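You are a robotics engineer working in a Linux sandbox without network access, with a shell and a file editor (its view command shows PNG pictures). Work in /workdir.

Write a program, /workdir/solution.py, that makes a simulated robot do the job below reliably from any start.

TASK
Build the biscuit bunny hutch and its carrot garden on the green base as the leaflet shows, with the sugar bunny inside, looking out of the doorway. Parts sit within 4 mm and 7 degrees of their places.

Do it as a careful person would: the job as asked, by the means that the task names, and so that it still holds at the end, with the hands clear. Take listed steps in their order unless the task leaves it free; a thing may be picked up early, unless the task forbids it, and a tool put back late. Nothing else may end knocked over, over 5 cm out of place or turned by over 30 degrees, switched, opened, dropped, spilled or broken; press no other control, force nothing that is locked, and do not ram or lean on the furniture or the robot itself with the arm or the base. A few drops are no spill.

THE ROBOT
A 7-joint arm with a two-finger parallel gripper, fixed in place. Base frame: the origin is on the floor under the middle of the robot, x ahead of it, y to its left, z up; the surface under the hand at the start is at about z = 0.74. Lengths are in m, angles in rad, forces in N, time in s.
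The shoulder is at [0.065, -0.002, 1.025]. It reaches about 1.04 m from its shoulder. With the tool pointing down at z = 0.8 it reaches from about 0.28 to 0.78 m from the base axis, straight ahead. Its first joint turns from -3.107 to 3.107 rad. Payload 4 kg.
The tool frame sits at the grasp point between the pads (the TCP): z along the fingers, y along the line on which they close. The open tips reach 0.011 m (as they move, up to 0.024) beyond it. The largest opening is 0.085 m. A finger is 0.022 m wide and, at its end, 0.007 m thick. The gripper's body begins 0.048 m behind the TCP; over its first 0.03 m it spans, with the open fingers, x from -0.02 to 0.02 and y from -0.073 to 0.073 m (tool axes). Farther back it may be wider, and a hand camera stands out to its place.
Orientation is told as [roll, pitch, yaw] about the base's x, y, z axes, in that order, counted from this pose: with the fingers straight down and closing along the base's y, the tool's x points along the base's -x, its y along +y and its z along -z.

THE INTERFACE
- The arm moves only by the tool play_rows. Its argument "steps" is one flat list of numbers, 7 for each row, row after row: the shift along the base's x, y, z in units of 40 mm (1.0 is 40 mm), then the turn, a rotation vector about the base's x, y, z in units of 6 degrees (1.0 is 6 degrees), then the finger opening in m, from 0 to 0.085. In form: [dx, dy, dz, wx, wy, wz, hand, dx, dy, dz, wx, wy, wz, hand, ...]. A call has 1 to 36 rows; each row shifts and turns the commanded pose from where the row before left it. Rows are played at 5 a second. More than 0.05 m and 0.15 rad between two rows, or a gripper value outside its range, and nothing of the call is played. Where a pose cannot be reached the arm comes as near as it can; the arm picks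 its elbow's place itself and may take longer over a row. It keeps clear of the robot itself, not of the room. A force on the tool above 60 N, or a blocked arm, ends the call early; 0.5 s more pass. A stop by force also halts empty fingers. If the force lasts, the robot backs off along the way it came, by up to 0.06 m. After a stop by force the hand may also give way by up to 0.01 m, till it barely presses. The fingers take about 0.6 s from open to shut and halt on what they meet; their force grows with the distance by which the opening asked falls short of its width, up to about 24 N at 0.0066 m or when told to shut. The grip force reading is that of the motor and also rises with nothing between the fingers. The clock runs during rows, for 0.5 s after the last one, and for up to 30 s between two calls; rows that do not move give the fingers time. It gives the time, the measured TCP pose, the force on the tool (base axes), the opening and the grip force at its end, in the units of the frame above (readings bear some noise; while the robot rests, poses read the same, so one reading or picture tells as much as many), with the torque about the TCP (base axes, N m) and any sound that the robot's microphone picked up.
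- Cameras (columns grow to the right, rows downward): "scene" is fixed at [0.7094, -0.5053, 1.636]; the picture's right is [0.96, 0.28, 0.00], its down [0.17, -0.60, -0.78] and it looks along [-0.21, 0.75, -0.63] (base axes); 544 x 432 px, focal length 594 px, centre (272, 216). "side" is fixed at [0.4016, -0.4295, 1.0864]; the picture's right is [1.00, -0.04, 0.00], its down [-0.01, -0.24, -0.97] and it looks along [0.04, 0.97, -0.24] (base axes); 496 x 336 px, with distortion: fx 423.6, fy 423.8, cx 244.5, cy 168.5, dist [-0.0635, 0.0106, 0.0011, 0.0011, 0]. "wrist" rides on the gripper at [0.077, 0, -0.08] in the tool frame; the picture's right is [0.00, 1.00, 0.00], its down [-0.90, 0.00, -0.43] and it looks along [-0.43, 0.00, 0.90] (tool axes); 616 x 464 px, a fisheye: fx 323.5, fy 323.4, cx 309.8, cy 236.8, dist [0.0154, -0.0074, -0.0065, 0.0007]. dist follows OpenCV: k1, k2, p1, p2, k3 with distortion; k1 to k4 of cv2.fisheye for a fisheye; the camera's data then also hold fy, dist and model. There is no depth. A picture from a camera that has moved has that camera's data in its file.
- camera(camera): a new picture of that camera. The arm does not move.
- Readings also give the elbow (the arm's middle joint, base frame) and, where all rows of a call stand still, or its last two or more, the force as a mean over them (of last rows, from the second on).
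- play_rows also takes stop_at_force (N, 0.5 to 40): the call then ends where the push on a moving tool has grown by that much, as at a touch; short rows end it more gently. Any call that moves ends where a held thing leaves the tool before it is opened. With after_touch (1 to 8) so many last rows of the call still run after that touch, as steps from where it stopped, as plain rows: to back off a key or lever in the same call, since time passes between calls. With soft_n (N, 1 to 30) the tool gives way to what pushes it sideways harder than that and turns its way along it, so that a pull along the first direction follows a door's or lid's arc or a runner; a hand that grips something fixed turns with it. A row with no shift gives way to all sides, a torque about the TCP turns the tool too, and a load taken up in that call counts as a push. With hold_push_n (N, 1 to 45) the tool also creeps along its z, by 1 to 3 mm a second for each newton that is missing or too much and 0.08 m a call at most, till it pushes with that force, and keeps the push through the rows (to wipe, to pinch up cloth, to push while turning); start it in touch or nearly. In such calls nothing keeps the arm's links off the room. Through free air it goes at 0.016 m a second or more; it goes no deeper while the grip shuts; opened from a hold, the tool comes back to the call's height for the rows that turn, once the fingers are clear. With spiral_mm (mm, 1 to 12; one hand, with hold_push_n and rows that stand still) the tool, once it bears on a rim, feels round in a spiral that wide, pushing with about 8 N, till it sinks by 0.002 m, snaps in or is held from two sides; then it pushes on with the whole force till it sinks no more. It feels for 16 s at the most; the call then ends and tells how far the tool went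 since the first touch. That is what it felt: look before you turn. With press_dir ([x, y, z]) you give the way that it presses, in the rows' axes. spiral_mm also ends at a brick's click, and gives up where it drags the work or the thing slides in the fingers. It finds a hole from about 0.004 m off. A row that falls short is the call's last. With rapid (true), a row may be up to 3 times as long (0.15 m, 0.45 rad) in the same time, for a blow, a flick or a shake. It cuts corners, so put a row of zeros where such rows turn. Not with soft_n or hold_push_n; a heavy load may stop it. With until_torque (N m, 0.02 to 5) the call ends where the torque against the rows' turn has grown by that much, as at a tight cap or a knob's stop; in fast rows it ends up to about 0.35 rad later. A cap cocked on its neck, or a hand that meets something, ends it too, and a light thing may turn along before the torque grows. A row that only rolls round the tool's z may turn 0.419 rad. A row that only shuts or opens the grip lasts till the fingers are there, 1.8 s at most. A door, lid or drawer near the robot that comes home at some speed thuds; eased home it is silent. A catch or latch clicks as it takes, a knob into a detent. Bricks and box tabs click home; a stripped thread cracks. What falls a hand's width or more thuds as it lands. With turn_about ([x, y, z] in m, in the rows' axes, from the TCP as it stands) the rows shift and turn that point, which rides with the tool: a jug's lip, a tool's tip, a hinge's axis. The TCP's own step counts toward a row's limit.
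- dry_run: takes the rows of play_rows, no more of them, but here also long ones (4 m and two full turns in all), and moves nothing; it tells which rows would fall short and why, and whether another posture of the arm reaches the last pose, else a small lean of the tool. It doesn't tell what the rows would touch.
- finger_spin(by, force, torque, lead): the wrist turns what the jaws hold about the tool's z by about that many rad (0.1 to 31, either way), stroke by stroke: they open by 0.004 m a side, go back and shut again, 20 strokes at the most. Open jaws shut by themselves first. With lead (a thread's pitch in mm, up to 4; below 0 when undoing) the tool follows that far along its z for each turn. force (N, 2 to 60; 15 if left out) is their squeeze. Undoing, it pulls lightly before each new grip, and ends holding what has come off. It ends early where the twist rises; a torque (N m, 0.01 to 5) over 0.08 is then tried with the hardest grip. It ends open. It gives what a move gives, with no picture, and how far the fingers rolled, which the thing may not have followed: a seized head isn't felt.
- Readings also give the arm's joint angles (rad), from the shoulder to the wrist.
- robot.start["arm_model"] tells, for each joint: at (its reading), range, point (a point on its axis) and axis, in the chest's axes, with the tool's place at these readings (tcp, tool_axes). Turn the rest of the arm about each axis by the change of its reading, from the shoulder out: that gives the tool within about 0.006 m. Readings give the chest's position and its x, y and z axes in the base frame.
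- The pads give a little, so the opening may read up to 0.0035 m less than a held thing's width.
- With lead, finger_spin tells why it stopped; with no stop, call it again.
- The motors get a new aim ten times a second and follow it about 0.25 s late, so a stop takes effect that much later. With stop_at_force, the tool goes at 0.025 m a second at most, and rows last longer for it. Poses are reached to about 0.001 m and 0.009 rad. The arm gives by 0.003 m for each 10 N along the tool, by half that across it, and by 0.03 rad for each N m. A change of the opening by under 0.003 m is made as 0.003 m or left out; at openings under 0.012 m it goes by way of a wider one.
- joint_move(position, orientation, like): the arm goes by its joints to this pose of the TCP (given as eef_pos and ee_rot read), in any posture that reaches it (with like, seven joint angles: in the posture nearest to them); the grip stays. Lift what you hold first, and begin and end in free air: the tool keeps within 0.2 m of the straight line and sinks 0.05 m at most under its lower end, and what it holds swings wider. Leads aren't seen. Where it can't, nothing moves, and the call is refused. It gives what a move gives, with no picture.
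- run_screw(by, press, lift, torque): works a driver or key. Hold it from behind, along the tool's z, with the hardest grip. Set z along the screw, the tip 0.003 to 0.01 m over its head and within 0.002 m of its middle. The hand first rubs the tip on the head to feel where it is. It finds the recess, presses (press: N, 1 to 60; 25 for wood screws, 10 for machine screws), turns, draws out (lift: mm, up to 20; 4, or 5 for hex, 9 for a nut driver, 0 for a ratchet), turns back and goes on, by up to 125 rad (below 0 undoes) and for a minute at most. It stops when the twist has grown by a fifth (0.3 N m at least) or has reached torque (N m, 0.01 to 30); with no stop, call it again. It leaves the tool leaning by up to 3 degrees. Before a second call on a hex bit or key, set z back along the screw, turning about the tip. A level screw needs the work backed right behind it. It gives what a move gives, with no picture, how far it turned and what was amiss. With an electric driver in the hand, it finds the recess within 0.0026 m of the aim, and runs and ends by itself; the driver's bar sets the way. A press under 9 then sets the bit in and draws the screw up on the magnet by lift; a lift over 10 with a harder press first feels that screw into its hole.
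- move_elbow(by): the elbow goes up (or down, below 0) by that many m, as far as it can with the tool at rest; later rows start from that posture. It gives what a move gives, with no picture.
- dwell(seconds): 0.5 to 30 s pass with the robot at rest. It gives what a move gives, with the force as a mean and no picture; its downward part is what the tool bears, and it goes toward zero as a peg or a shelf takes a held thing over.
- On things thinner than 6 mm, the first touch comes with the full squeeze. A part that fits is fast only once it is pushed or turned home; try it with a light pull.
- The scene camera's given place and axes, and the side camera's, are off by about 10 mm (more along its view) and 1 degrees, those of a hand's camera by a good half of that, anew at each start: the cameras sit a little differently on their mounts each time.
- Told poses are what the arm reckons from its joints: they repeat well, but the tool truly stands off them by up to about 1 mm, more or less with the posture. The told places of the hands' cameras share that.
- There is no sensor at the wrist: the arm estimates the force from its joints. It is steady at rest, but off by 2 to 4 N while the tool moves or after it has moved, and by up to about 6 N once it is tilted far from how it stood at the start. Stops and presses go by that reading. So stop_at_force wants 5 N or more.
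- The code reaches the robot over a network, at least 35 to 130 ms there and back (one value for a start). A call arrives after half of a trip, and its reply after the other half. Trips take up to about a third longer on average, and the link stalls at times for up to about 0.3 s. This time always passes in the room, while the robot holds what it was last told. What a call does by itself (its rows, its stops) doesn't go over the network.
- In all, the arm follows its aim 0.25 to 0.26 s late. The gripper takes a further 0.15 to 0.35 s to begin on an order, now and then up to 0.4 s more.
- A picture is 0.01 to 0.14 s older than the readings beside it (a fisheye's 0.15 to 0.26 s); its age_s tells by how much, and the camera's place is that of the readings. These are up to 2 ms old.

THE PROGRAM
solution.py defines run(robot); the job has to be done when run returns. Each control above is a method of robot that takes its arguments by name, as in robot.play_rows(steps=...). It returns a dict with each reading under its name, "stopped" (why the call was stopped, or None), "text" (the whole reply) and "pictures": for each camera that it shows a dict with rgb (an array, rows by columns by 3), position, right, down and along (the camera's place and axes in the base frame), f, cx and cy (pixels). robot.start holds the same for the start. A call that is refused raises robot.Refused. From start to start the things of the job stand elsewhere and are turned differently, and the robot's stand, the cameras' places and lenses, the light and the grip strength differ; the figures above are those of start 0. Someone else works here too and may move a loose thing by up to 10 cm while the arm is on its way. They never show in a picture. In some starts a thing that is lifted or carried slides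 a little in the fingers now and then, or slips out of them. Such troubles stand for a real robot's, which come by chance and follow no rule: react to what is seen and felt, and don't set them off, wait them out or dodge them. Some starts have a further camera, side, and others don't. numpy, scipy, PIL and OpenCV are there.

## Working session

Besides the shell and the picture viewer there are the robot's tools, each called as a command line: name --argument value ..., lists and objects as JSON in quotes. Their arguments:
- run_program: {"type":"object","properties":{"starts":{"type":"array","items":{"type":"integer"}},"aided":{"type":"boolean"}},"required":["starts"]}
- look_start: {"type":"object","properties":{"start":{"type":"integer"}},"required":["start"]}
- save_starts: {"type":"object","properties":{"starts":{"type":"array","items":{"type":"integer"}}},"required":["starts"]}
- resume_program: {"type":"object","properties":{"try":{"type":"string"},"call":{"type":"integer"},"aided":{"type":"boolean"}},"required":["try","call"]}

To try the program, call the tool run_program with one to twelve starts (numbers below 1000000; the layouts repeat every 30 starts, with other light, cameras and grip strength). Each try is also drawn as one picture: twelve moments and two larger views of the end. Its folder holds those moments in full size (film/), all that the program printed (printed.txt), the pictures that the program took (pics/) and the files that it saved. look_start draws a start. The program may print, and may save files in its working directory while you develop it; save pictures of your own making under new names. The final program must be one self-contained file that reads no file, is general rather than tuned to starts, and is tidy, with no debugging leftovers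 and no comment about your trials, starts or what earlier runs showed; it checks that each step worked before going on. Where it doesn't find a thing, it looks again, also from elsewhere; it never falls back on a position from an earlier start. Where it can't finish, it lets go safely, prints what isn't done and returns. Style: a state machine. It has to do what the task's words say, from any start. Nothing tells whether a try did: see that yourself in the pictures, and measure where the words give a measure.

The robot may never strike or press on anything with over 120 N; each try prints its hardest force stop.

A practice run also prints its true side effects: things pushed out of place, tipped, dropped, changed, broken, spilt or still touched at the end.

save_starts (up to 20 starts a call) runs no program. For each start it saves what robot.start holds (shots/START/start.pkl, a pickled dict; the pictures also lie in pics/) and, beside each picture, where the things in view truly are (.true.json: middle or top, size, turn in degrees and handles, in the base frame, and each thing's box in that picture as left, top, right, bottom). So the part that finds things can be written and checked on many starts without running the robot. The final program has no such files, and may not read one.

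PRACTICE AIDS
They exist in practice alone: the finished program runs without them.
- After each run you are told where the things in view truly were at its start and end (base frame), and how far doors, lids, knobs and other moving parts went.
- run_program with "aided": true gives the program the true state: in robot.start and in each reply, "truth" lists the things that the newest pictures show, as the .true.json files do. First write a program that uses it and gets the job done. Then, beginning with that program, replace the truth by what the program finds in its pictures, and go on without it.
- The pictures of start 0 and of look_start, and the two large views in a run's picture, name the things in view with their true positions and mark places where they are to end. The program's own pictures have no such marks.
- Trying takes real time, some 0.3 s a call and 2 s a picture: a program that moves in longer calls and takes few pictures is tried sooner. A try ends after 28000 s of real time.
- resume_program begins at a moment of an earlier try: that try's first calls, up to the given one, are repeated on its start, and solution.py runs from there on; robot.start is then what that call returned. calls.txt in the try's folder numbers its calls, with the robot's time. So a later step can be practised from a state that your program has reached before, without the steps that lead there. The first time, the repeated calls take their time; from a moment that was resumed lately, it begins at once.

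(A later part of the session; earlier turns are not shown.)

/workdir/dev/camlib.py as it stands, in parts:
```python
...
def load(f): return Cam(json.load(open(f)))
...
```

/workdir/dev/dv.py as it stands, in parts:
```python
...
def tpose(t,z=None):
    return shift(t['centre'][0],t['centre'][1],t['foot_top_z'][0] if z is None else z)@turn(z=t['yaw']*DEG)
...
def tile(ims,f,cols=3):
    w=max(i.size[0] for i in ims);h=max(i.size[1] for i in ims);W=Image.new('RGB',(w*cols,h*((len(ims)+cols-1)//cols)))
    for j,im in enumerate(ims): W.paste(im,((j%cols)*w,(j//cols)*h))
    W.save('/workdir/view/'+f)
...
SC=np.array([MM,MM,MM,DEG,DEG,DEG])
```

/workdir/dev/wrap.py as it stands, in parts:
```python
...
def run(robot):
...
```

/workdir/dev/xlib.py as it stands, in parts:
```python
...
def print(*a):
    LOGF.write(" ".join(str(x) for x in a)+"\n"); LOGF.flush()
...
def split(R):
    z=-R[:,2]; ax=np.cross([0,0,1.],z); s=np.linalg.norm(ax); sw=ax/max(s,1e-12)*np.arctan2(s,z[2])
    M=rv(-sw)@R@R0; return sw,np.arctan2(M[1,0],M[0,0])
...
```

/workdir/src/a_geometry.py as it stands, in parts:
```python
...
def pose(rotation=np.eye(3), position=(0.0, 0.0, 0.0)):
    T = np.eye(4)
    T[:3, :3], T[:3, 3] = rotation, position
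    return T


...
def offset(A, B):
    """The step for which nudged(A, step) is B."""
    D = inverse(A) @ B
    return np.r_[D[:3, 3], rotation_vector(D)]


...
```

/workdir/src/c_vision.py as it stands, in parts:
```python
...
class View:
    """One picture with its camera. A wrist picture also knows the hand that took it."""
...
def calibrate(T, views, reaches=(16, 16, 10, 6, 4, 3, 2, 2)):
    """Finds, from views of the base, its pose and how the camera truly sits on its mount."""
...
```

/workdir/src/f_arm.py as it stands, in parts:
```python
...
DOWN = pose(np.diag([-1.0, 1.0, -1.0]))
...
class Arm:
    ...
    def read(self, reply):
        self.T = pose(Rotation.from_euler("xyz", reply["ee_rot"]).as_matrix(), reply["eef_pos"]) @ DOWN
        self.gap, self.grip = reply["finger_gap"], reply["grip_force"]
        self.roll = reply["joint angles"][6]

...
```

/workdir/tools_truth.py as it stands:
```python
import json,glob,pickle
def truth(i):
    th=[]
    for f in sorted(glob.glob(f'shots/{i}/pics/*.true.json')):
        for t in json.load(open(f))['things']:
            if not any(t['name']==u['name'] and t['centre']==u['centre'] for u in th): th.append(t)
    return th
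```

```bash
cd /workdir && cat src/c_vision.py src/d_search.py
```

```text
# ---------------------------------------------------------------------------------------------
# Pictures and the fitting of shapes to their edges
# ---------------------------------------------------------------------------------------------

class View:
    """One picture with its camera. A wrist picture also knows the hand that took it."""

    def __init__(self, picture, white=None, tool=None, gap=None):
        axes = np.array([picture["right"], picture["down"], picture["along"]], float).T
        u, _, vt = np.linalg.svd(axes)
        self.told = pose(u @ vt, picture["position"])
        self.T = self.told
        self.focal = np.array([picture["f"], picture.get("fy", picture["f"])], float)
        self.centre = np.array([picture["cx"], picture["cy"]], float)
        self.fisheye = picture.get("model") == "fisheye"
        self.dist = np.array(picture.get("dist", np.zeros(5)), float)
        self.tool, self.gap = tool, gap
        image = cv2.GaussianBlur(np.asarray(picture["rgb"], np.float32), (0, 0), 0.6)
        self.white = white_of(image) if white is None else white
        image = image / self.white.astype(np.float32)
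        self.image = image / np.float32(np.percentile(image[::4, ::4].mean(2), 92))
        self.size = np.array(self.image.shape[1::-1])

    @property
    def eye(self):
        return self.T[:3, 3]

    def project(self, points):
        X = (points - self.eye) @ self.T[:3, :3]
        k = self.dist
        if self.fisheye:
            r = np.maximum(np.hypot(X[..., 0], X[..., 1]), 1e-12)
            t = np.minimum(np.arctan2(r, X[..., 2]), 1.5)
            t2 = t * t
            scale = t * (1 + t2 * (k[0] + t2 * (k[1] + t2 * (k[2] + t2 * k[3])))) / r
        else:
            z = np.maximum(X[..., 2], 1e-3)
            r2 = np.minimum((X[..., 0] ** 2 + X[..., 1] ** 2) / z ** 2, 1.0)
            scale = (1 + r2 * (k[0] + r2 * (k[1] + r2 * k[4]))) / z
        return X[..., :2] * scale[..., None] * self.focal + self.centre

    def rays(self, pixels):
        q = (np.asarray(pixels, float) - self.centre) / self.focal
        bent = np.maximum(np.linalg.norm(q, axis=-1), 1e-9)
        k, t = self.dist, bent
        for _ in range(5):
            t2 = t * t
            rest = k[2] + t2 * k[3] if self.fisheye else k[4]
            t = bent / (1 + t2 * (k[0] + t2 * (k[1] + t2 * rest)))
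        angle = t if self.fisheye else np.arctan(t)
        local = np.concatenate([q * (np.sin(angle) / bent)[..., None], np.cos(angle)[..., None]], -1)
        return local @ self.T[:3, :3].T

    def holds(self, pixels, border=3):
        inside = ((pixels > border) & (pixels < self.size - 1 - border)).all(-1)
        if self.fisheye:
            inside &= np.linalg.norm((pixels - self.centre) / self.focal, axis=-1) < 1.02
        return inside

    def sample(self, pixels, image=None):
        """The picture's values at an array of pixels of any shape."""
        image = self.image if image is None else image
        flat = np.asarray(pixels, np.float32).reshape(-1, 2)
        padded = np.zeros((len(flat) // 1024 * 1024 + 1024, 2), np.float32)
        padded[:len(flat)] = flat
        values = cv2.remap(image, padded.reshape(-1, 1024, 2), None, cv2.INTER_LINEAR)
        return values.reshape(len(padded), -1)[:len(flat)].reshape(pixels.shape[:-1] + image.shape[2:])

    def hand(self):
        """The fingers as things that hide others."""
        return [] if self.tool is None else [(fingers(self.gap), self.tool)]

    @cached_property
    def unblocked(self):
        """An image that is 1 where the picture shows the room, and not the fingers or the lens's rim."""
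        columns, rows = self.size // 4
        pixels = np.stack(np.meshgrid(np.arange(columns), np.arange(rows)), -1).reshape(-1, 2) * 4 + 1.5
        free = self.holds(pixels) & ~hidden(self.eye, self.eye + self.rays(pixels), self.hand())
        free = cv2.erode(free.reshape(rows, columns).astype(np.float32), np.ones((3, 3)))
        return cv2.resize(free, tuple(self.size), interpolation=cv2.INTER_NEAREST)


def white_of(image):
    """The colour of white things in a picture, scaled to a mean of one."""
    pixels = image[::3, ::3].reshape(-1, 3)
    top = pixels.max(1)
    pale = pixels[(top - pixels.min(1) < 0.4 * top) & (top < 250)]
    bright = pale[pale.sum(1) >= np.percentile(pale.sum(1), 85)]
    white = np.median(bright, 0)
    return white / white.mean()


def hue_of(rgb):
    """Two measures of colour that hardly depend on brightness: red and blue against green."""
    logs = np.log(np.maximum(rgb, 0) + 0.04)
    return logs[..., 0] - logs[..., 1], logs[..., 2] - logs[..., 1]


def likeness(rgb, colour):
    """0 to 1: how well pixels agree with a named colour."""
    brightness = rgb.mean(-1)
    if colour == "dark":
        return np.clip((0.6 - brightness) / 0.25, 0, 1)
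    (red, blue), (red_spread, blue_spread), dimmest = COLOURS[colour]
    a, b = hue_of(rgb)
    off = ((a - red) / red_spread) ** 2 + ((b - blue) / blue_spread) ** 2
    return np.clip(2 * brightness / dimmest - 1, 0, 1) / (1 + off ** 2)


def hidden(eye, points, things, slack=1 * MM):
    """Which of the points lie behind one of the things, each a shape with its pose."""
    reach = np.linalg.norm(points - eye, axis=1)
    rays = (points - eye) / reach[:, None]
    covered = np.zeros(len(points), bool)
    for shape, T in things:
        to = carry(T, shape.middle) - eye
        near = ~covered & (to @ to - (rays @ to) ** 2 < shape.radius ** 2)
        if near.any():
            runs = shape.entry(carry(inverse(T), eye), rays[near] @ T[:3, :3])[0]
            covered[near] = runs < reach[near] - slack
    return covered


class Outline:
    """The edges of a shape that a view should show: points, outward normals and colours."""

    def __init__(self, shape, T, view, others=()):
        eye = carry(inverse(T), view.eye)
        points, pieces, first, second, owners = shape.edges
        rays = unit(points - eye)
        a, b = (first * rays).sum(1), (second * rays).sum(1)
        rim = a * b < 0
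        keep = rim | (shape.creases & (a < -0.05) & (b < -0.05) & ((first * second).sum(1) < 0.75))
        normals = np.where(rim[:, None], first * np.abs(b)[:, None] + second * np.abs(a)[:, None],
                           np.cross(pieces, rays))
        points, pieces, owners, rim, normals = (x[keep] for x in (points, pieces, owners, rim, unit(normals)))
        inner = shape.colours[owners]
        outer = np.where(rim, "any", inner)
        if len(shape.solids) > 1:
            depth = np.linalg.norm(points - eye, axis=1)
            aside = normals * depth[:, None] / view.focal[0] * 0.8
            runs, met = shape.entry(eye, unit(np.vstack([points - aside, points + aside]) - eye))
            (runs_in, runs_out), (met_in, met_out) = runs.reshape(2, -1), met.reshape(2, -1)
            inner = shape.colours[met_in]
            outer = np.where(np.isfinite(runs_out), shape.colours[met_out], "any")
            own_in, own_out = (met_in == owners) & np.isfinite(runs_in), (met_out == owners) & np.isfinite(runs_out)
            keep = (own_in | (own_out & (np.abs(runs_in - depth) < 2 * MM))) & (own_out | (runs_out > depth - 2 * MM))
            keep &= (inner != outer) | (own_in & np.where(rim, runs_out > depth + 4 * MM, own_out))
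            points, pieces, normals, inner, outer = (x[keep] for x in (points, pieces, normals, inner, outer))
        marks = shape.marks
        if marks is not None and eye[2] > marks.points[0, 2]:
            keep = ~hidden(eye, marks.points, [(shape, pose())])
            points = np.vstack([points, marks.points[keep]])
            pieces = np.vstack([pieces, marks.pieces[keep]])
            normals = np.vstack([normals, unit(np.cross(marks.pieces, marks.points - eye))[keep]])
            inner = np.r_[inner, np.full(keep.sum(), marks.outside)]
            outer = np.r_[outer, np.full(keep.sum(), marks.within)]
        span = np.linalg.norm(np.cross(pieces, unit(points - eye)), axis=1)
        points, normals = carry(T, points), normals @ T[:3, :3].T
        pixel = np.linalg.norm(points - view.eye, axis=1) / view.focal[0]
        keep = view.holds(view.project(points))
        for side in (-2, 2):
            keep[keep] = ~hidden(view.eye, (points + side * normals * pixel[:, None])[keep],
                                 [*others, *view.hand()], 2.5 * MM)
        self.points, self.normals, self.pixel = points[keep], normals[keep], pixel[keep]
        self.inner, self.outer = inner[keep], outer[keep]
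        self.span = (span / pixel)[keep]
        self.view = view

    def evidence(self, reach):
        """Along each normal, pixel by pixel: how much it looks like this edge, and the contrast."""
        steps = np.arange(-reach - 2, reach + 3)
        across = self.points[:, None] + self.normals[:, None] * (self.pixel[:, None] * steps)[..., None]
        rgb = self.view.sample(self.view.project(across))
        contrast = np.linalg.norm(rgb[:, 2:] - rgb[:, :-2], axis=-1)
        before, after = rgb[:, :-4], rgb[:, 4:]
        score = contrast[:, 1:-1] / (rgb[:, 2:-2].mean(-1) + 0.15)
        score = score ** 2 / (score ** 2 + 0.09 ** 2)
        for inner, outer in set(zip(self.inner, self.outer)):
            rows = (self.inner == inner) & (self.outer == outer)
            agree = likeness(before[rows], inner)
            if outer == "hollow":
                light = before[rows].mean(-1)
                agree *= (light / np.maximum.accumulate(light + 1e-6, 1)) ** 3
                agree *= np.clip(4 * (1 - after[rows].mean(-1) / (light + 1e-6)), 0, 1)
            elif outer == "any":
                agree *= 1 - 0.6 * likeness(after[rows], inner)
            elif outer == inner:
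                agree *= 0.7 * likeness(after[rows], inner)
            else:
                agree *= 0.3 + 0.7 * likeness(after[rows], outer)
            score[rows] *= agree
        peak = (contrast[:, 1:-1] >= contrast[:, :-2]) & (contrast[:, 1:-1] > contrast[:, 2:])
        return score * peak, contrast

    def measure(self, reach):
        """How many pixels outward the picture has each edge point, and how surely."""
        score, contrast = self.evidence(reach)
        steps = np.arange(-reach, reach + 1)
        best = (score * np.exp(-0.5 * (steps / (0.8 * reach)) ** 2)).argmax(1)
        rows = np.arange(len(best))
        low, mid, high = (contrast[rows, best + i] for i in range(3))
        between = np.clip(0.5 * (high - low) / np.maximum(2 * mid - low - high, 1e-6), -0.5, 0.5)
        return steps[best] + between, score[rows, best]

    def slopes(self, T):
        """How each edge point moves outward, in pixels, as pose T is nudged."""
        normals = self.normals @ T[:3, :3]
        return np.c_[normals, np.cross(carry(inverse(T), self.points), normals)] / self.pixel[:, None]


def robust_step(slopes, misses, weights, stiffness, pull, scale):
    """The step that best explains the misses, against a prior; also how well it is pinned down."""
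    step = np.zeros(slopes.shape[1])
    for width in scale * np.array([2.0, 1.4, 1.0, 1.0]):
        trust = weights / (1 + ((misses - slopes @ step) / width) ** 2) ** 2
        information = slopes.T @ (slopes * trust[:, None]) + stiffness
        step = np.linalg.solve(information, slopes.T @ (trust * misses) + stiffness @ pull)
    return step, information


def weight_of(outline, sure, reach):
    return sure * np.minimum(outline.span, 6) / 6 / max(1.0, reach / 3) ** 2


def agreement(shape, T, views, others=()):
    """The share of the shape's outline that the views bear out, and that outline's length in px."""
    borne = total = 0.0
    for view in views:
        outline = Outline(shape, T, view, others)
        if len(outline.span):
            misses, sure = outline.measure(2)
            borne += (outline.span * sure * np.exp(-0.5 * (misses / 1.3) ** 2)).sum()
            total += outline.span.sum()
    return borne / max(total, 1e-6), total


def fit(shape, T, views, spread, others=(), reaches=(10, 6, 4, 3, 2), prior=None):
    """The pose near T at which the shape's edges lie on those in the views.

    spread says how far the pose may be from the prior (T if none), along and about its own axes.
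    """
    prior = T if prior is None else prior
    stiffness = np.diag(1 / np.asarray(spread, float) ** 2)
    for reach in reaches:
        rows = []
        for view in views:
            outline = Outline(shape, T, view, others)
            if len(outline.span):
                misses, sure = outline.measure(reach)
                rows.append(np.c_[outline.slopes(T), misses, weight_of(outline, sure, reach)])
        if not rows:
            break
        rows = np.vstack(rows)
        step, _ = robust_step(rows[:, :6], rows[:, 6], rows[:, 7], stiffness, offset(T, prior),
                              max(1.0, reach / 2.5))
        T = nudged(T, step)
    return T


def calibrate(T, views, reaches=(16, 16, 10, 6, 4, 3, 2, 2)):
    """Finds, from views of the base, its pose and how the camera truly sits on its mount."""
    prior, mount = T, pose()
    spread = np.r_[0.05, 0.05, 1 * MM, 0.1 * DEG, 0.1 * DEG, 0.3, 8 * MM, 8 * MM, 20 * MM, [1 * DEG] * 3,
                   ([0.3 * MM] * 3 + [0.02 * DEG] * 3) * len(views)]
    wobble = [pose() for _ in views]
    for reach in reaches:
        rows = []
        for i, view in enumerate(views):
            view.T = view.told @ mount @ wobble[i]
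            outline = Outline(BASE, T, view)
            if len(outline.span):
                misses, sure = outline.measure(reach)
                slopes = np.zeros((len(misses), len(spread)))
                slopes[:, :6] = outline.slopes(T)
                slopes[:, 6:12] = slopes[:, 12 + 6 * i:18 + 6 * i] = -outline.slopes(view.T)
                rows.append(np.c_[slopes, misses, weight_of(outline, sure, reach)])
        rows = np.vstack(rows)
        pull = np.concatenate([offset(T, prior)] + [offset(W, pose()) for W in [mount, *wobble]])
        step, _ = robust_step(rows[:, :-2], rows[:, -2], rows[:, -1], np.diag(1 / spread ** 2), pull,
                              max(1.0, reach / 2.5))
        T, mount = nudged(T, step[:6]), nudged(mount, step[6:12])
        wobble = [nudged(W, step[12 + 6 * i:18 + 6 * i]) for i, W in enumerate(wobble)]
    for view, W in zip(views, wobble):
        view.T = view.told @ mount @ W
    return T, mount


# ---------------------------------------------------------------------------------------------
# Finding the flat things: the base, the racks, the tray and the leaflets
# ---------------------------------------------------------------------------------------------

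class Plan:
    """A level grid in some frame, on which pictures are laid out as seen from above."""

    def __init__(self, frame, low, high, pitch):
        self.frame, self.low, self.pitch = frame, np.array(low, float), pitch
        self.cells = np.stack(np.meshgrid(*(np.arange(a, b, pitch) for a, b in zip(low, high))), -1)

    def chart(self, views, height, measure):
        """The mean, over the views that see each cell, of a measure of its colour; 0 if none does."""
        points = carry(self.frame, np.dstack([self.cells, np.full(self.cells.shape[:2], height)]))
        total, count = 0.0, 0.0
        for view in views:
            pixels = view.project(points)
            seen = view.sample(pixels, view.unblocked)
            total, count = total + measure(view.sample(pixels)) * seen, count + seen
        return (total / np.maximum(count, 0.5)).astype(np.float32)

    def best_match(self, chart, pattern, yaws):
        """Where a pattern of weighted outlines suits the chart best: the score (to 1) and the pose."""
        size = int(max(np.linalg.norm(outline, axis=1).max() for outline, _ in pattern) * MM / self.pitch) + 2
        best = (-np.inf, None)
        for yaw in yaws:
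            stencil = np.zeros((2 * size + 1, 2 * size + 1), np.float32)
            for outline, weight in pattern:
                corners = np.asarray(outline) @ turn(z=yaw)[:2, :2].T * MM / self.pitch + size
                cv2.fillPoly(stencil, [np.round(corners * 16).astype(np.int32)], weight, shift=4)
            scores = cv2.filter2D(chart, -1, stencil / np.abs(stencil).sum(), borderType=cv2.BORDER_CONSTANT)
            cell = np.unravel_index(scores.argmax(), scores.shape)
            if scores[cell] > best[0]:
                best = (scores[cell], self.frame @ shift(*self.cells[cell]) @ turn(z=yaw))
        return best


BASE_PATTERN = ([(rectangle(0, 0, 296, 172), -1), (rectangle(0, 0, 256, 132), 1)]
                + [(outline, -2) for outline in SLOTS])


def spot_base(view, middle, half, pitch):
    """The pose within a square at which one view looks most like the base, and the score."""
    plan = Plan(shift(*middle[:2], TABLE), (-half, -half), (half, half), pitch)
    chart = plan.chart([view], 16 * MM, lambda rgb: 2 * likeness(rgb, "green") - 1)
    return plan.best_match(chart, BASE_PATTERN, np.arange(0, 360, 4) * DEG)
```

```bash
cd /workdir && cat src/f_arm.py dev/x6.py dev/wrap.py dev/dv.py
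```

```text
# ---------------------------------------------------------------------------------------------
# The arm
# ---------------------------------------------------------------------------------------------

SHOULDER = np.array([0.06, 0.0, 1.025])
UPPER_ARM, FOREARM, HAND = 0.4208, 0.3143, 0.3095
NEAREST, FARTHEST = 0.33, 0.729
DOWN = pose(np.diag([-1.0, 1.0, -1.0]))
CAMERA = shift(0.077, 0, -0.08) @ turn(y=-25.4 * DEG) @ turn(z=90 * DEG)


def wrist_of(T):
    return T[:3, 3] - HAND * T[:3, 2]


def posture(T):
    """With the elbow up: the wrist's distance from the shoulder, its bend and its roll."""
    to, axis = wrist_of(T) - SHOULDER, T[:3, 2]
    span, hinge = length(to), unit([-to[1], to[0], 0])
    dip = np.arccos(np.clip((span ** 2 + FOREARM ** 2 - UPPER_ARM ** 2) / (2 * span * FOREARM), -1, 1))
    forearm = carry(turn(*hinge * dip), to / span)
    joint = np.cross(forearm, axis)
    side = 1.0 if joint @ hinge >= 0 else -1.0
    x, y = side * joint @ T[:3, :2]
    return span, side * np.arctan2(length(joint), forearm @ axis), np.arctan2(x, -y)


def reachable(T):
    span, bend, roll = posture(T)
    return NEAREST - 0.01 < span < FARTHEST + 0.002 and abs(bend) < 2.0 and abs(roll) < 2.85


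def within_reach(T, pivot=None):
    """T, leaned about a point (its own origin if none) by as little as brings it within reach."""
    pivot = T[:3, 3] if pivot is None else pivot
    hand, arm = wrist_of(T) - pivot, SHOULDER - pivot
    a, b, span = length(hand), length(arm), length(hand - arm)
    angles = [np.arccos(np.clip((a * a + b * b - s * s) / (2 * a * b), -1, 1))
              for s in (span, np.clip(span, NEAREST, FARTHEST))]
    return turned_about(T, pivot, unit(np.cross(hand, arm)) * (angles[0] - angles[1]))


def looking_at(point, bearing, lean, distance):
    """The tool pose from which the camera sees a point; lean tilts the fingers toward the bearing."""
    T = turn(z=bearing) @ turn(y=-lean) @ DOWN
    T[:3, 3] = point - carry(T @ CAMERA, (0, 0, distance))
    return within_reach(T, point)


def line(A, B, stride, swing=0.12):
    """Poses from A (left out) straight to B, at most a stride and a swing apart."""
    travel, spin = B[:3, 3] - A[:3, 3], rotation_vector(B @ inverse(A))
    n = max(1, int(np.ceil(max(length(travel) / stride, length(spin) / swing))))
    return [pose((turn(*spin * i / n) @ A)[:3, :3], A[:3, 3] + travel * i / n) for i in range(1, n + 1)]


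def sweep_to(A, B, roll, stride=0.035):
    """Poses from A to B that turn the wrist, now at this roll, the way that its range allows."""
    leans, yaws, bearings = [], [], []
    for T in (A, B):
        lean = upright_on(-T[:3, 2])
        leans.append(rotation_vector(lean))
        yaws.append(heading(inverse(lean) @ T @ DOWN))
        bearings.append(np.arctan2(*(wrist_of(T) - SHOULDER)[1::-1]))
    wanted = posture(B)[2] - roll + wrap(bearings[1] - bearings[0])
    spin = wanted + wrap(yaws[1] - yaws[0] - wanted)
    travel = B[:3, 3] - A[:3, 3]
    n = max(1, int(np.ceil(max(length(travel) / stride, (abs(spin) + length(leans[1] - leans[0])) / 0.13))))
    return [shift(*A[:3, 3] + travel * s) @ turn(*leans[0] + (leans[1] - leans[0]) * s)
            @ turn(z=yaws[0] + spin * s) @ DOWN for s in np.arange(1, n + 1) / n]


class Interrupted(Exception):
    """A move ended early."""


class Arm:
    """The robot's controls in terms of tool poses."""

    def __init__(self, robot):
        self.robot = robot
        self.read(robot.start)
        self.opening = min(self.gap, WIDE_OPEN)

    def read(self, reply):
        self.T = pose(Rotation.from_euler("xyz", reply["ee_rot"]).as_matrix(), reply["eef_pos"]) @ DOWN
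        self.gap, self.grip = reply["finger_gap"], reply["grip_force"]
        self.roll = reply["joint angles"][6]

    def rows(self, poses):
        rows, last = [], self.T
        for goal in poses:
            for T in line(last, goal, 0.045, 0.145):
                rows.append([*(T[:3, 3] - last[:3, 3]) / 0.04, *rotation_vector(T @ inverse(last)) / (6 * DEG),
                             self.opening])
                last = T
        return np.array(rows)

    def play(self, poses, **options):
        """Goes through the poses; tells why it stopped early, if it did."""
        rows = self.rows(poses)
        for i in range(0, len(rows), 36):
            reply = self.robot.play_rows(steps=rows[i:i + 36].ravel().tolist(), **options)
            self.read(reply)
            if reply["stopped"]:
                return reply["stopped"]
        return None

    def follow(self, poses):
        """Goes through the poses and comes to rest at the last."""
        stopped = self.play([*poses, poses[-1]])
        if stopped:
            raise Interrupted(stopped)

    def can_follow(self, poses):
        rows = self.rows(poses)[:36]
        return not self.robot.dry_run(steps=rows.ravel().tolist()).get("would fall short")

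    def set_opening(self, opening):
        self.opening = float(np.clip(opening, 0, WIDE_OPEN))
        self.play([self.T] * 4)

    def picture(self, white=None, mount=pose()):
        view = View(self.robot.camera(camera="wrist")["pictures"]["wrist"], white, self.T, self.gap)
        view.T = view.told @ mount
        return view

SURVEY = [(-160, -70, 0, 0, 330), (-20, 0, 0, -15, 200), (300, -70, 0, 0, 330), (320, -40, -90, -10, 330), (120, -150, -90, -5, 330), (30, 0, -90, -25, 220),
          (-200, -120, -90, -10, 330), (-230, -70, -180, 0, 330), (0, 0, -180, 10, 220), (0, -100, -180, 0, 330), (270, -70, -180, 0, 330)]
def run(robot):
    arm = Arm(robot)
    def go(T):
        way = [within_reach(P) for P in sweep_to(arm.T, T, arm.roll, 0.04)]
        arm.follow(way); _note((offset(T, arm.T) / MM).round(1)[:3], np.round(posture(T), 2), arm.roll)
    score, B = spot_base(View(robot.start["pictures"]["scene"]), np.array([0.4, 0.1]), 0.75, 0.005)
    go(looking_at(carry(B, (0.04, -0.06, 0.016)), heading(B), 0, 0.33))
    view = arm.picture()
    score, B = spot_base(view, B[:3, 3], 0.25, 0.003); _note(score)
    for u, v, bearing, lean, distance in SURVEY:
        go(looking_at(carry(B, (u * MM, v * MM, 0.016)), heading(B) + bearing * DEG, lean * DEG, distance * MM)); arm.picture()


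import pickle as _pickle, time as _time, traceback as _tb
_run = run
_LOG = open("dev.txt", "w")
def _note(*a):
    _LOG.write(" ".join(str(x) for x in a) + "\n"); _LOG.flush()
class _Proxy:
    def __init__(s, robot):
        s.robot, s.start, s.Refused, s.calls = robot, robot.start, robot.Refused, []
    def __getattr__(s, name):
        def call(**kw):
            try: reply = getattr(s.robot, name)(**kw)
            except s.robot.Refused as e:
                s.calls.append((name, kw, e.args)); _note("REFUSED", name, e); raise
            slim = dict(reply); slim["pictures"] = {c: {k: v for k, v in p.items() if k != "rgb"} for c, p in (reply.get("pictures") or {}).items()}
            s.calls.append((name, kw, slim))
            if name != "dry_run" and (reply.get("stopped") or "sound" in reply.get("text", "") or "heard" in reply.get("text", "")):
                _note("  call", len(s.calls), name, "STOP", reply["text"].split("\n")[-1][:150] if not reply.get("stopped") else reply["stopped"][:110])
            return reply
        return call
def run(robot):
    global PROXY
    PROXY = _Proxy(robot)
    try: _run(PROXY)
    except Exception:
        _note(_tb.format_exc()); raise
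    finally:
        _pickle.dump(dict(start=robot.start, calls=PROXY.calls), open("calls.pkl", "wb"))
import glob,pickle,sys,time,json
for _f in sorted(glob.glob('/workdir/src/[a-y]_*.py')): exec(compile(open(_f).read(),_f,'exec'))
from PIL import Image,ImageDraw
np.set_printoptions(linewidth=200,precision=2,suppress=True)
def loadlog(run,tags=None):
    L=pickle.load(open(f'/workdir/runs/{run}/log.pkl','rb'))
    w=np.median([View(l['pic']).white for l in L[:13] if l['cam']=='wrist'],0)
    V=[]
    for l in L:
        v=View(l['pic'],w,pose(l['R'],l['p']),l['gap']) if l['cam']=='wrist' else View(l['pic']); v.tag=l['tag']; v.truth=l['truth']; v.rgb=l['pic']['rgb']; V.append(v)
    return V
def tpose(t,z=None):
    return shift(t['centre'][0],t['centre'][1],t['foot_top_z'][0] if z is None else z)@turn(z=t['yaw']*DEG)
def draw(view,items,others=(),sc=4,pad=14,size=None,gain=1.0,meas=True,full=False):
    O=[Outline(s,T,view,others) for s,T in items]
    allp=np.vstack([view.project(carry(T,s.corners)) for s,T in items])
    lo=np.maximum(allp.min(0)-pad,0).astype(int); hi=np.minimum(allp.max(0)+pad,view.size).astype(int)
    if full or (hi<=lo+4).any(): lo=np.array([0,0]);hi=view.size
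    if size: sc=size/max(hi-lo)
    im=Image.fromarray(np.clip(view.image*210*gain,0,255).astype(np.uint8)).crop((*lo,*hi)).resize(tuple(((hi-lo)*sc).astype(int)),Image.BICUBIC); d=ImageDraw.Draw(im)
    for o in O:
        if not len(o.span): continue
        uv=(view.project(o.points)-lo+0.5)*sc; m,s=o.measure(2)
        for (x,y),mm,ss in zip(uv,m,s):
            d.rectangle([x-.8,y-.8,x+.8,y+.8],fill=(0,255,255) if (ss>0.3 and abs(mm)<1.3) or not meas else (0,0,255))
    return im
def tile(ims,f,cols=3):
    w=max(i.size[0] for i in ims);h=max(i.size[1] for i in ims);W=Image.new('RGB',(w*cols,h*((len(ims)+cols-1)//cols)))
    for j,im in enumerate(ims): W.paste(im,((j%cols)*w,(j//cols)*h))
    W.save('/workdir/view/'+f)
def calibrated(run,n=13):
    V=loadlog(run); t=[t for t in V[0].truth if t['name']=='garden base'][0]; T,M=calibrate(tpose(t),V[:n])
    for v in V[n:]:
        if v.tool is not None: v.T=v.told@M
    return V,T,M
def rect(view,T,xr,yr,res=0.12,grid=10,y=0,gain=1.0,plane='xz'):
    xs=np.arange(xr[0],xr[1],res); ys=np.arange(yr[1],yr[0],-res); X,Y=np.meshgrid(xs,ys)
    P=np.stack([X,0*X+y,Y] if plane=='xz' else [X,Y,0*X+y],-1)*MM; uv=view.project(carry(T,P)).astype(np.float32)
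    im=cv2.remap(view.rgb,uv[...,0],uv[...,1],cv2.INTER_CUBIC); im=Image.fromarray(np.clip(im*1.5*gain,0,255).astype(np.uint8)); d=ImageDraw.Draw(im)
    for x in np.arange(np.ceil(xr[0]/grid),xr[1]/grid)*grid:
        d.text(((x-xr[0])/res-6,0),'%d'%x,fill=(255,255,0))
        for y in np.arange(np.ceil(yr[0]/grid),yr[1]/grid)*grid:
            a,b=(x-xr[0])/res,(yr[1]-y)/res; d.line([a-2,b,a+2,b],fill=(0,255,255)); d.line([a,b-2,a,b+2],fill=(0,255,255))
    for y in np.arange(np.ceil(yr[0]/grid),yr[1]/grid)*grid: d.text((0,(yr[1]-y)/res-5),'%d'%y,fill=(255,255,0))
    return im
def tf(V,name):
    out=[]
    for v in V:
        for t in (v.truth or []):
            if t['name']==name and not any(t['centre']==u['centre'] for u in out): out.append(t)
    return out
SC=np.array([MM,MM,MM,DEG,DEG,DEG])
```

View /workdir/start0/pics/000_scene.png

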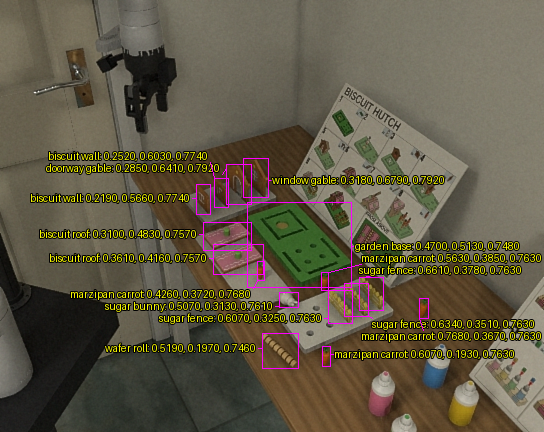

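```bash
cd /workdir && ls runs runs/011_start100 runs/011_start100/pics && cat runs/011_start100/dev.txt && cat dev/lay.py && python dev/lay.py | head -40; python - <<'E'
import pickle
d=pickle.load(open('runs/011_start100/calls.pkl','rb'))
print(d['start'].keys())
for t in d['start']['truth']: print(t)
print([c[0] for c in d['calls']])
E
```

```text
runs:
003_start2
004_start2
005_start2
006_start3
007_start3
008_start0
008_start13
008_start7
008_start9
009_start14
009_start5
010_start22
010_start5
011_start100
011_start101
011_start102
011_start103
011_start104
011_start105
011_start106
011_start107
011_start108
011_start109

runs/011_start100:
calls.pkl
calls.txt
dev.txt
film
film.png
pics
printed.txt
solution.py

runs/011_start100/pics:
000_scene.json
000_scene.png
000_side.json
000_side.png
000_wrist.json
000_wrist.png
002_wrist.json
002_wrist.png
005_wrist.json
005_wrist.png
007_wrist.json
007_wrist.png
009_wrist.json
009_wrist.png
012_wrist.json
012_wrist.png
014_wrist.json
014_wrist.png
016_wrist.json
016_wrist.png
019_wrist.json
019_wrist.png
021_wrist.json
021_wrist.png
024_wrist.json
024_wrist.png
026_wrist.json
026_wrist.png
028_wrist.json
028_wrist.png
[-0.3  0.2  0.2] [0.61 1.3  1.38] 1.065
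0.6190446
[ 0.3 -0.1 -0.2] [0.66 1.45 1.03] 0.787
[-1.  -0.6 -0.1] [0.61 1.09 1.69] 1.232
[ 0.1  0.5 -1. ] [0.6  1.29 1.84] 1.496
[-0.3 -0.   0.3] [0.63 1.2  0.43] 0.251
[-0.4  0.   0.7] [0.53 1.09 0.06] -0.129
[-0.3  0.6  0.3] [ 0.45  0.31 -0.31] -0.586
[ 0.4 -0.5 -0.4] [ 0.59  1.14 -0.62] -0.759
[-0.1 -0.  -0.5] [ 0.64  1.38 -2.03] -2.009
[0.5 0.3 0.2] [ 0.61  1.13 -1.49] -1.525
[-0.7  0.8  0.2] [ 0.56  1.21 -1.62] -1.623
[ 0.2 -0.2  0.2] [ 0.63  1.36 -1.14] -1.107
import sys; sys.path.insert(0,'/workdir')
from tools_truth import truth
import numpy as np
for i in range(30):
    T=truth(i); b=[t for t in T if t['name']=='garden base'][0]; c=np.array(b['centre'][:2]); y=np.radians(b['yaw']); R=np.array([[np.cos(y),np.sin(y)],[-np.sin(y),np.cos(y)]])
    s='%2d b(%.2f,%.2f,%d) '%(i,*c,b['yaw'])
    for n,k in [('window gable','G'),('sugar fence','F'),('biscuit roof','R'),('wafer roll','W'),('sugar bunny','B'),('marzipan carrot','C')]:
        ts=[t for t in T if t['name']==n]
        if k=='F': ts=ts[:1]
        for t in ts:
            u,v=R@(np.array(t['centre'][:2])-c)*1000
            s+='%s(%d,%d%s%s) '%(k,u,v,'' if k=='C' else ',%d'%((t['yaw']-b['yaw']+180)%360-180),' t%d'%t['tilt'] if t['tilt']>2 else '')
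    print(s)
 0 b(0.47,0.51,-45) G(-224,9,4) F(230,39,0) R(-91,-134,-176) R(-8,-145,2) W(258,-188,-78) B(167,-115,94 t63) C(156,-24) C(313,107) C(68,-130) C(323,-129) 
 1 b(0.40,0.58,-45) G(-268,24,7) F(236,50,-5) R(-107,-192,-82) R(-15,-149,0) W(74,-227,104) B(-248,-188,163) C(237,-206) C(88,-111) C(349,24) C(350,-52) 
 2 b(0.47,0.51,-45) G(-224,24,-8) F(248,53,-3) R(-99,-150,0) R(-14,-149,0) W(243,-197,138) B(108,-197,12) C(115,-109) C(302,-87) C(161,-148) C(324,79 t90) 
 3 b(0.40,0.51,-45) G(-215,-9,-4) F(229,38,0) R(-94,-150,0) R(25,-132,121) W(167,-194,77 t4) B(275,-202,21) C(370,0) C(318,74) C(91,-229) C(151,19) 
 4 b(0.51,0.48,-45) G(-238,12,-9) F(229,40,0) R(-104,-135,-2) R(-19,-138,-2) W(20,-226,-99) B(168,-202,116) C(300,113) C(159,-70) C(33,-154) C(376,45) 
 5 b(0.38,0.52,-45) G(-251,2,-2) F(231,35,5) R(-80,-137,0) R(4,-137,0) W(70,-137,0) B(220,-195,-154) C(350,-129) C(335,65) C(287,169) C(149,-218) 
 6 b(0.47,0.50,-40) G(-237,57,-12) F(220,26,-5) R(-125,-133,-5) R(-40,-176,-28) W(64,-220,58 t8) B(-232,-177,68) C(173,-211) C(278,-22) C(63,-136) C(299,-108) 
 7 b(0.42,0.49,-46) G(-239,2,-6) F(271,25,0) R(-72,-162,2) R(12,-159,2) W(89,-171,3) B(202,-118,-61 t73) C(374,-39) C(401,-4) C(378,-83) C(208,-67) 
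 8 b(0.55,0.23,-90) G(-243,23,4) F(230,39,0) R(-107,-150,28) R(-13,-163,1) W(-231,-182,-87) B(302,153,15) C(69,-157) C(337,-46) C(149,-61) C(225,-190) 
 9 b(0.43,0.55,-45) G(-233,12,-10) F(232,23,-5) R(-115,-135,-9) R(-4,-188,147) W(162,-217,122) B(122,-119,21) C(77,-79 t58) C(246,-210) C(325,-82) C(255,168) 
10 b(0.45,0.46,-48) G(-269,4,16) F(222,43,1) R(-110,-153,3) R(-25,-149,3) W(42,-145,3) B(176,-213,-65) C(109,-144) C(319,-183) C(31,-229) C(165,-170) 
11 b(0.35,0.56,-48) G(-214,-47,-21) F(236,58,3) R(-88,-171,169) R(12,-145,3) W(80,-142,3) B(369,-87,-81) C(188,-167) C(302,-173) C(329,51) C(226,-148) 
12 b(0.45,0.53,-45) G(-219,0,0) F(252,40,0) R(-74,-166,4) R(10,-160,4) W(98,-182,15) B(151,-120,110) C(155,-63) C(310,-171) C(302,114) C(379,-10) 
13 b(0.40,0.51,-45) G(-249,34,3) F(229,38,0) R(-158,-203,98 t4) R(-14,-150,0) W(-118,-114,-57) B(173,-195,-147) C(161,-55) C(331,-142) C(219,-197) C(337,80) 
14 b(0.43,0.48,-45) G(-237,-12,1) F(207,44,3) R(-113,-172,19) R(-15,-149,0) W(84,-123,178) B(171,-197,-70) C(113,-217) C(250,-209) C(363,15) C(321,40) 
15 b(0.39,0.44,-46) G(-262,32,3) F(239,52,1) R(-102,-146,3) R(-17,-141,3) W(363,-144,104) B(43,-183,-126) C(337,-4) C(166,-183) C(160,-66) C(277,-198) 
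16 b(0.54,0.51,-46) G(-286,-22,24) F(219,31,1) R(-106,-146,2) R(-21,-143,2) W(-51,-222,-85) B(112,-222,-132) C(238,-203) C(388,-110) C(283,87) C(331,-3) 
17 b(0.47,0.51,-45) G(-260,24,2) F(232,33,28) R(-43,-212,-90 t8) R(25,-114,80) W(118,-188,84) B(-259,-191,-135) C(29,-213) C(101,-98) C(46,-182) C(272,-207) 
18 b(0.36,0.55,-43) G(-271,-1,21) F(235,36,-2) R(-101,-142,-2) R(-16,-145,-2) W(51,-147,-2) B(281,-193,84) C(320,-14) C(93,-231) C(285,91) C(163,-11) 
19 b(0.36,0.62,-45) G(-234,-50,0) F(230,39,0) R(-98,-141,-1) R(-14,-142,-1) W(105,-94,83) B(72,-137,166) C(354,-31) C(41,-226) C(179,-209) C(255,-202) 
20 b(0.69,0.18,-90) G(-306,-23,33) F(225,46,-5) R(-108,-149,1) R(-23,-147,1) W(47,-181,24) B(48,-105,-122) C(352,-51) C(-26,-230) C(247,-219) C(330,-174) 
21 b(0.44,0.46,-49) G(-238,27,2) F(210,57,4) R(-97,-164,5) R(-13,-155,5) W(-190,-208,-121) B(232,-190,17) C(134,-177) C(327,107) C(270,-182) C(152,-89 t60) 
22 b(0.43,0.48,-48) G(-217,-4,-17) F(229,27,5) R(-91,-153,3) R(-6,-149,3) W(61,-145,3) B(145,-189,-127) C(347,-87) C(257,205) C(199,-204) C(372,11) 
23 b(0.46,0.52,-46) G(-248,13,-8) F(252,59,-1) R(-127,-183,175) R(-10,-155,-4) W(57,-160,-4) B(115,-193,-64) C(161,-33) C(155,55) C(338,-136) C(288,-138) 
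24 b(0.42,0.47,-46) G(-251,24,-8) F(218,42,1) R(-105,-194,80 t8) R(-8,-138,1) W(102,-164,59) B(347,-42,-172) C(251,-200) C(263,184) C(335,-119) C(291,93) 
25 b(0.42,0.49,-43) G(-223,22,-5) F(269,6,-3) R(-103,-152,-5) R(-18,-159,-5) W(72,-185,85) B(103,-126,-175) C(403,-70) C(205,-47) C(289,69) C(155,1) 
26 b(0.48,0.50,-49) G(-240,8,-25) F(215,40,3) R(-238,-223,-81) R(3,-164,96) W(-111,-186,-179) B(364,-7,130) C(348,-132) C(338,-78) C(90,-168) C(172,-184) 
27 b(0.35,0.55,-48) G(-261,-18,3) F(237,62,3) R(-82,-145,3) R(2,-140,3) W(186,-186,-112 t4) B(98,-165,142) C(331,-76) C(281,154) C(309,-172) C(101,-215) 
28 b(0.31,0.59,-43) G(-260,29,7) F(239,0,-5) R(-85,-135,-2) R(0,-138,-2) W(66,-140,-2) B(399,-111,-47) C(114,-121) C(70,-218) C(317,-114) C(374,7) 
29 b(0.39,0.52,-45) G(-214,-13,-39) F(243,36,0) R(-86,-152,0) R(-1,-152,0) W(-186,-220,101) B(228,-208,73) C(63,-90) C(246,108) C(161,-127) C(336,84) 
dict_keys(['stopped', 'text', 'time', 'eef_pos', 'ee_rot', 'force', 'wrist_torque', 'finger_gap', 'grip_force', 'joint angles', 'elbow', 'chest position', 'chest axes', 'truth', 'pictures', 'arm_model'])
{'name': 'garden base', 'centre': [0.446, 0.463, 0.748], 'size': [0.256, 0.132, 0.016], 'yaw': -48.0, 'tilt': 0, 'foot_top_z': [0.74, 0.756]}
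{'name': 'window gable', 'centre': [0.269, 0.666, 0.792], 'size': [0.113, 0.007, 0.096], 'yaw': -32.0, 'tilt': 0, 'foot_top_z': [0.744, 0.84]}
{'name': 'doorway gable', 'centre': [0.243, 0.624, 0.792], 'size': [0.113, 0.007, 0.096], 'yaw': -32.0, 'tilt': 0, 'foot_top_z': [0.744, 0.84]}
{'name': 'biscuit wall', 'centre': [0.216, 0.581, 0.774], 'size': [0.058, 0.007, 0.06], 'yaw': -32.0, 'tilt': 0, 'foot_top_z': [0.744, 0.804]}
{'name': 'biscuit wall', 'centre': [0.19, 0.539, 0.774], 'size': [0.058, 0.007, 0.06], 'yaw': -32.0, 'tilt': 0, 'foot_top_z': [0.744, 0.804]}
{'name': 'sugar fence', 'centre': [0.627, 0.327, 0.763], 'size': [0.072, 0.007, 0.038], 'yaw': -47.0, 'tilt': 0, 'foot_top_z': [0.744, 0.782]}
{'name': 'sugar fence', 'centre': [0.599, 0.301, 0.763], 'size': [0.072, 0.007, 0.038], 'yaw': -47.0, 'tilt': 0, 'foot_top_z': [0.744, 0.782]}
{'name': 'sugar fence', 'centre': [0.572, 0.275, 0.763], 'size': [0.072, 0.007, 0.038], 'yaw': -47.0, 'tilt': 0, 'foot_top_z': [0.744, 0.782]}
{'name': 'marzipan carrot', 'centre': [0.412, 0.285, 0.768], 'size': [0.015, 0.015, 0.047], 'yaw': 37.0, 'tilt': 0, 'foot_top_z': [0.745, 0.792]}
{'name': 'marzipan carrot', 'centre': [0.523, 0.103, 0.763], 'size': [0.015, 0.015, 0.047], 'yaw': -131.0, 'tilt': 0, 'foot_top_z': [0.74, 0.787]}
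{'name': 'marzipan carrot', 'centre': [0.297, 0.286, 0.763], 'size': [0.015, 0.015, 0.047], 'yaw': 64.0, 'tilt': 0, 'foot_top_z': [0.74, 0.787]}
{'name': 'marzipan carrot', 'centre': [0.43, 0.226, 0.763], 'size': [0.015, 0.015, 0.047], 'yaw': 161.0, 'tilt': 0, 'foot_top_z': [0.74, 0.787]}
{'name': 'biscuit roof', 'centre': [0.258, 0.442, 0.757], 'size': [0.054, 0.098, 0.023], 'yaw': -45.0, 'tilt': 0, 'foot_top_z': [0.745, 0.768]}
{'name': 'biscuit roof', 'centre': [0.318, 0.382, 0.757], 'size': [0.054, 0.098, 0.023], 'yaw': -45.0, 'tilt': 0, 'foot_top_z': [0.745, 0.768]}
{'name': 'wafer roll', 'centre': [0.366, 0.334, 0.751], 'size': [0.013, 0.09, 0.013], 'yaw': -45.0, 'tilt': 0, 'foot_top_z': [0.745, 0.758]}
{'name': 'sugar bunny', 'centre': [0.406, 0.189, 0.765], 'size': [0.026, 0.026, 0.051], 'yaw': -113.0, 'tilt': 0, 'foot_top_z': [0.74, 0.791]}
['play_rows', 'camera', 'play_rows', 'camera', 'play_rows', 'camera', 'play_rows', 'camera', 'play_rows', 'camera', 'play_rows', 'camera', 'play_rows', 'camera', 'play_rows', 'camera', 'play_rows', 'camera', 'play_rows', 'camera', 'play_rows', 'camera', 'play_rows', 'camera']
```

```bash
cd /workdir && cat >> dev/dv.py <<'E'
def rundir(run):
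    return run if run.startswith('/') else sorted(glob.glob(f'/workdir/runs/*{run}'))[-1]
def tool_of(r): return pose(Rotation.from_euler("xyz", r["ee_rot"]).as_matrix(), r["eef_pos"]) @ DOWN
def loadcalls(run):
    d=rundir(run); L=pickle.load(open(d+'/calls.pkl','rb')); out=[]; last=L['start']; n=0
    for name,kw,r in L['calls']:
        if not isinstance(r,dict): continue
        if 'eef_pos' in r: last=r
        if name=='camera':
            for c,p in r['pictures'].items(): out.append((c,p,tool_of(last),last['finger_gap'],r.get('truth')))
    files={c:sorted(glob.glob(d+f'/pics/*_{c}.png'))[1:] for c in ('wrist','scene','side')}
    res=[]
    for c,p,tool,gap,truth in out:
        f=files[c].pop(0); res.append(dict(cam=c,pic=p,file=f,tool=tool,gap=gap,truth=truth,n=int(f.split('/')[-1].split('_')[0])))
    return L,res
def mkview(l,white=None):
    p=dict(l['pic']); p['rgb']=np.array(Image.open(l['file']).convert('RGB'))
    v=View(p,white,l['tool'],l['gap']) if l['cam']=='wrist' else View(p)
    v.truth=l['truth']; v.rgb=p['rgb']; v.n=l['n']; return v
def survey(run,n=12):
    L,P=loadcalls(run); P=[p for p in P if p['cam']=='wrist'][:n]
    w=np.median([mkview(p).white for p in P],0); V=[mkview(p,w) for p in P]
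    truth=L['start']['truth']; t=[t for t in truth if t['name']=='garden base'][0]
    B,M=calibrate(tpose(t),V); return V,B,M,truth
E
cat > dev/t13.py <<'E'
exec(open('/workdir/dev/dv.py').read())
t=time.time();V,B,M,truth=survey(sys.argv[1]);print(time.time()-t,offset(pose(),M)/SC)
tile([Image.fromarray(np.clip(v.image*210,0,255).astype(np.uint8)).resize((462,348)) for v in V],'a.png',4)
E
python dev/t13.py start103
```

```text
0.843879222869873 [ 5.12  7.42  3.78 -0.26  0.23 -0.27]
```

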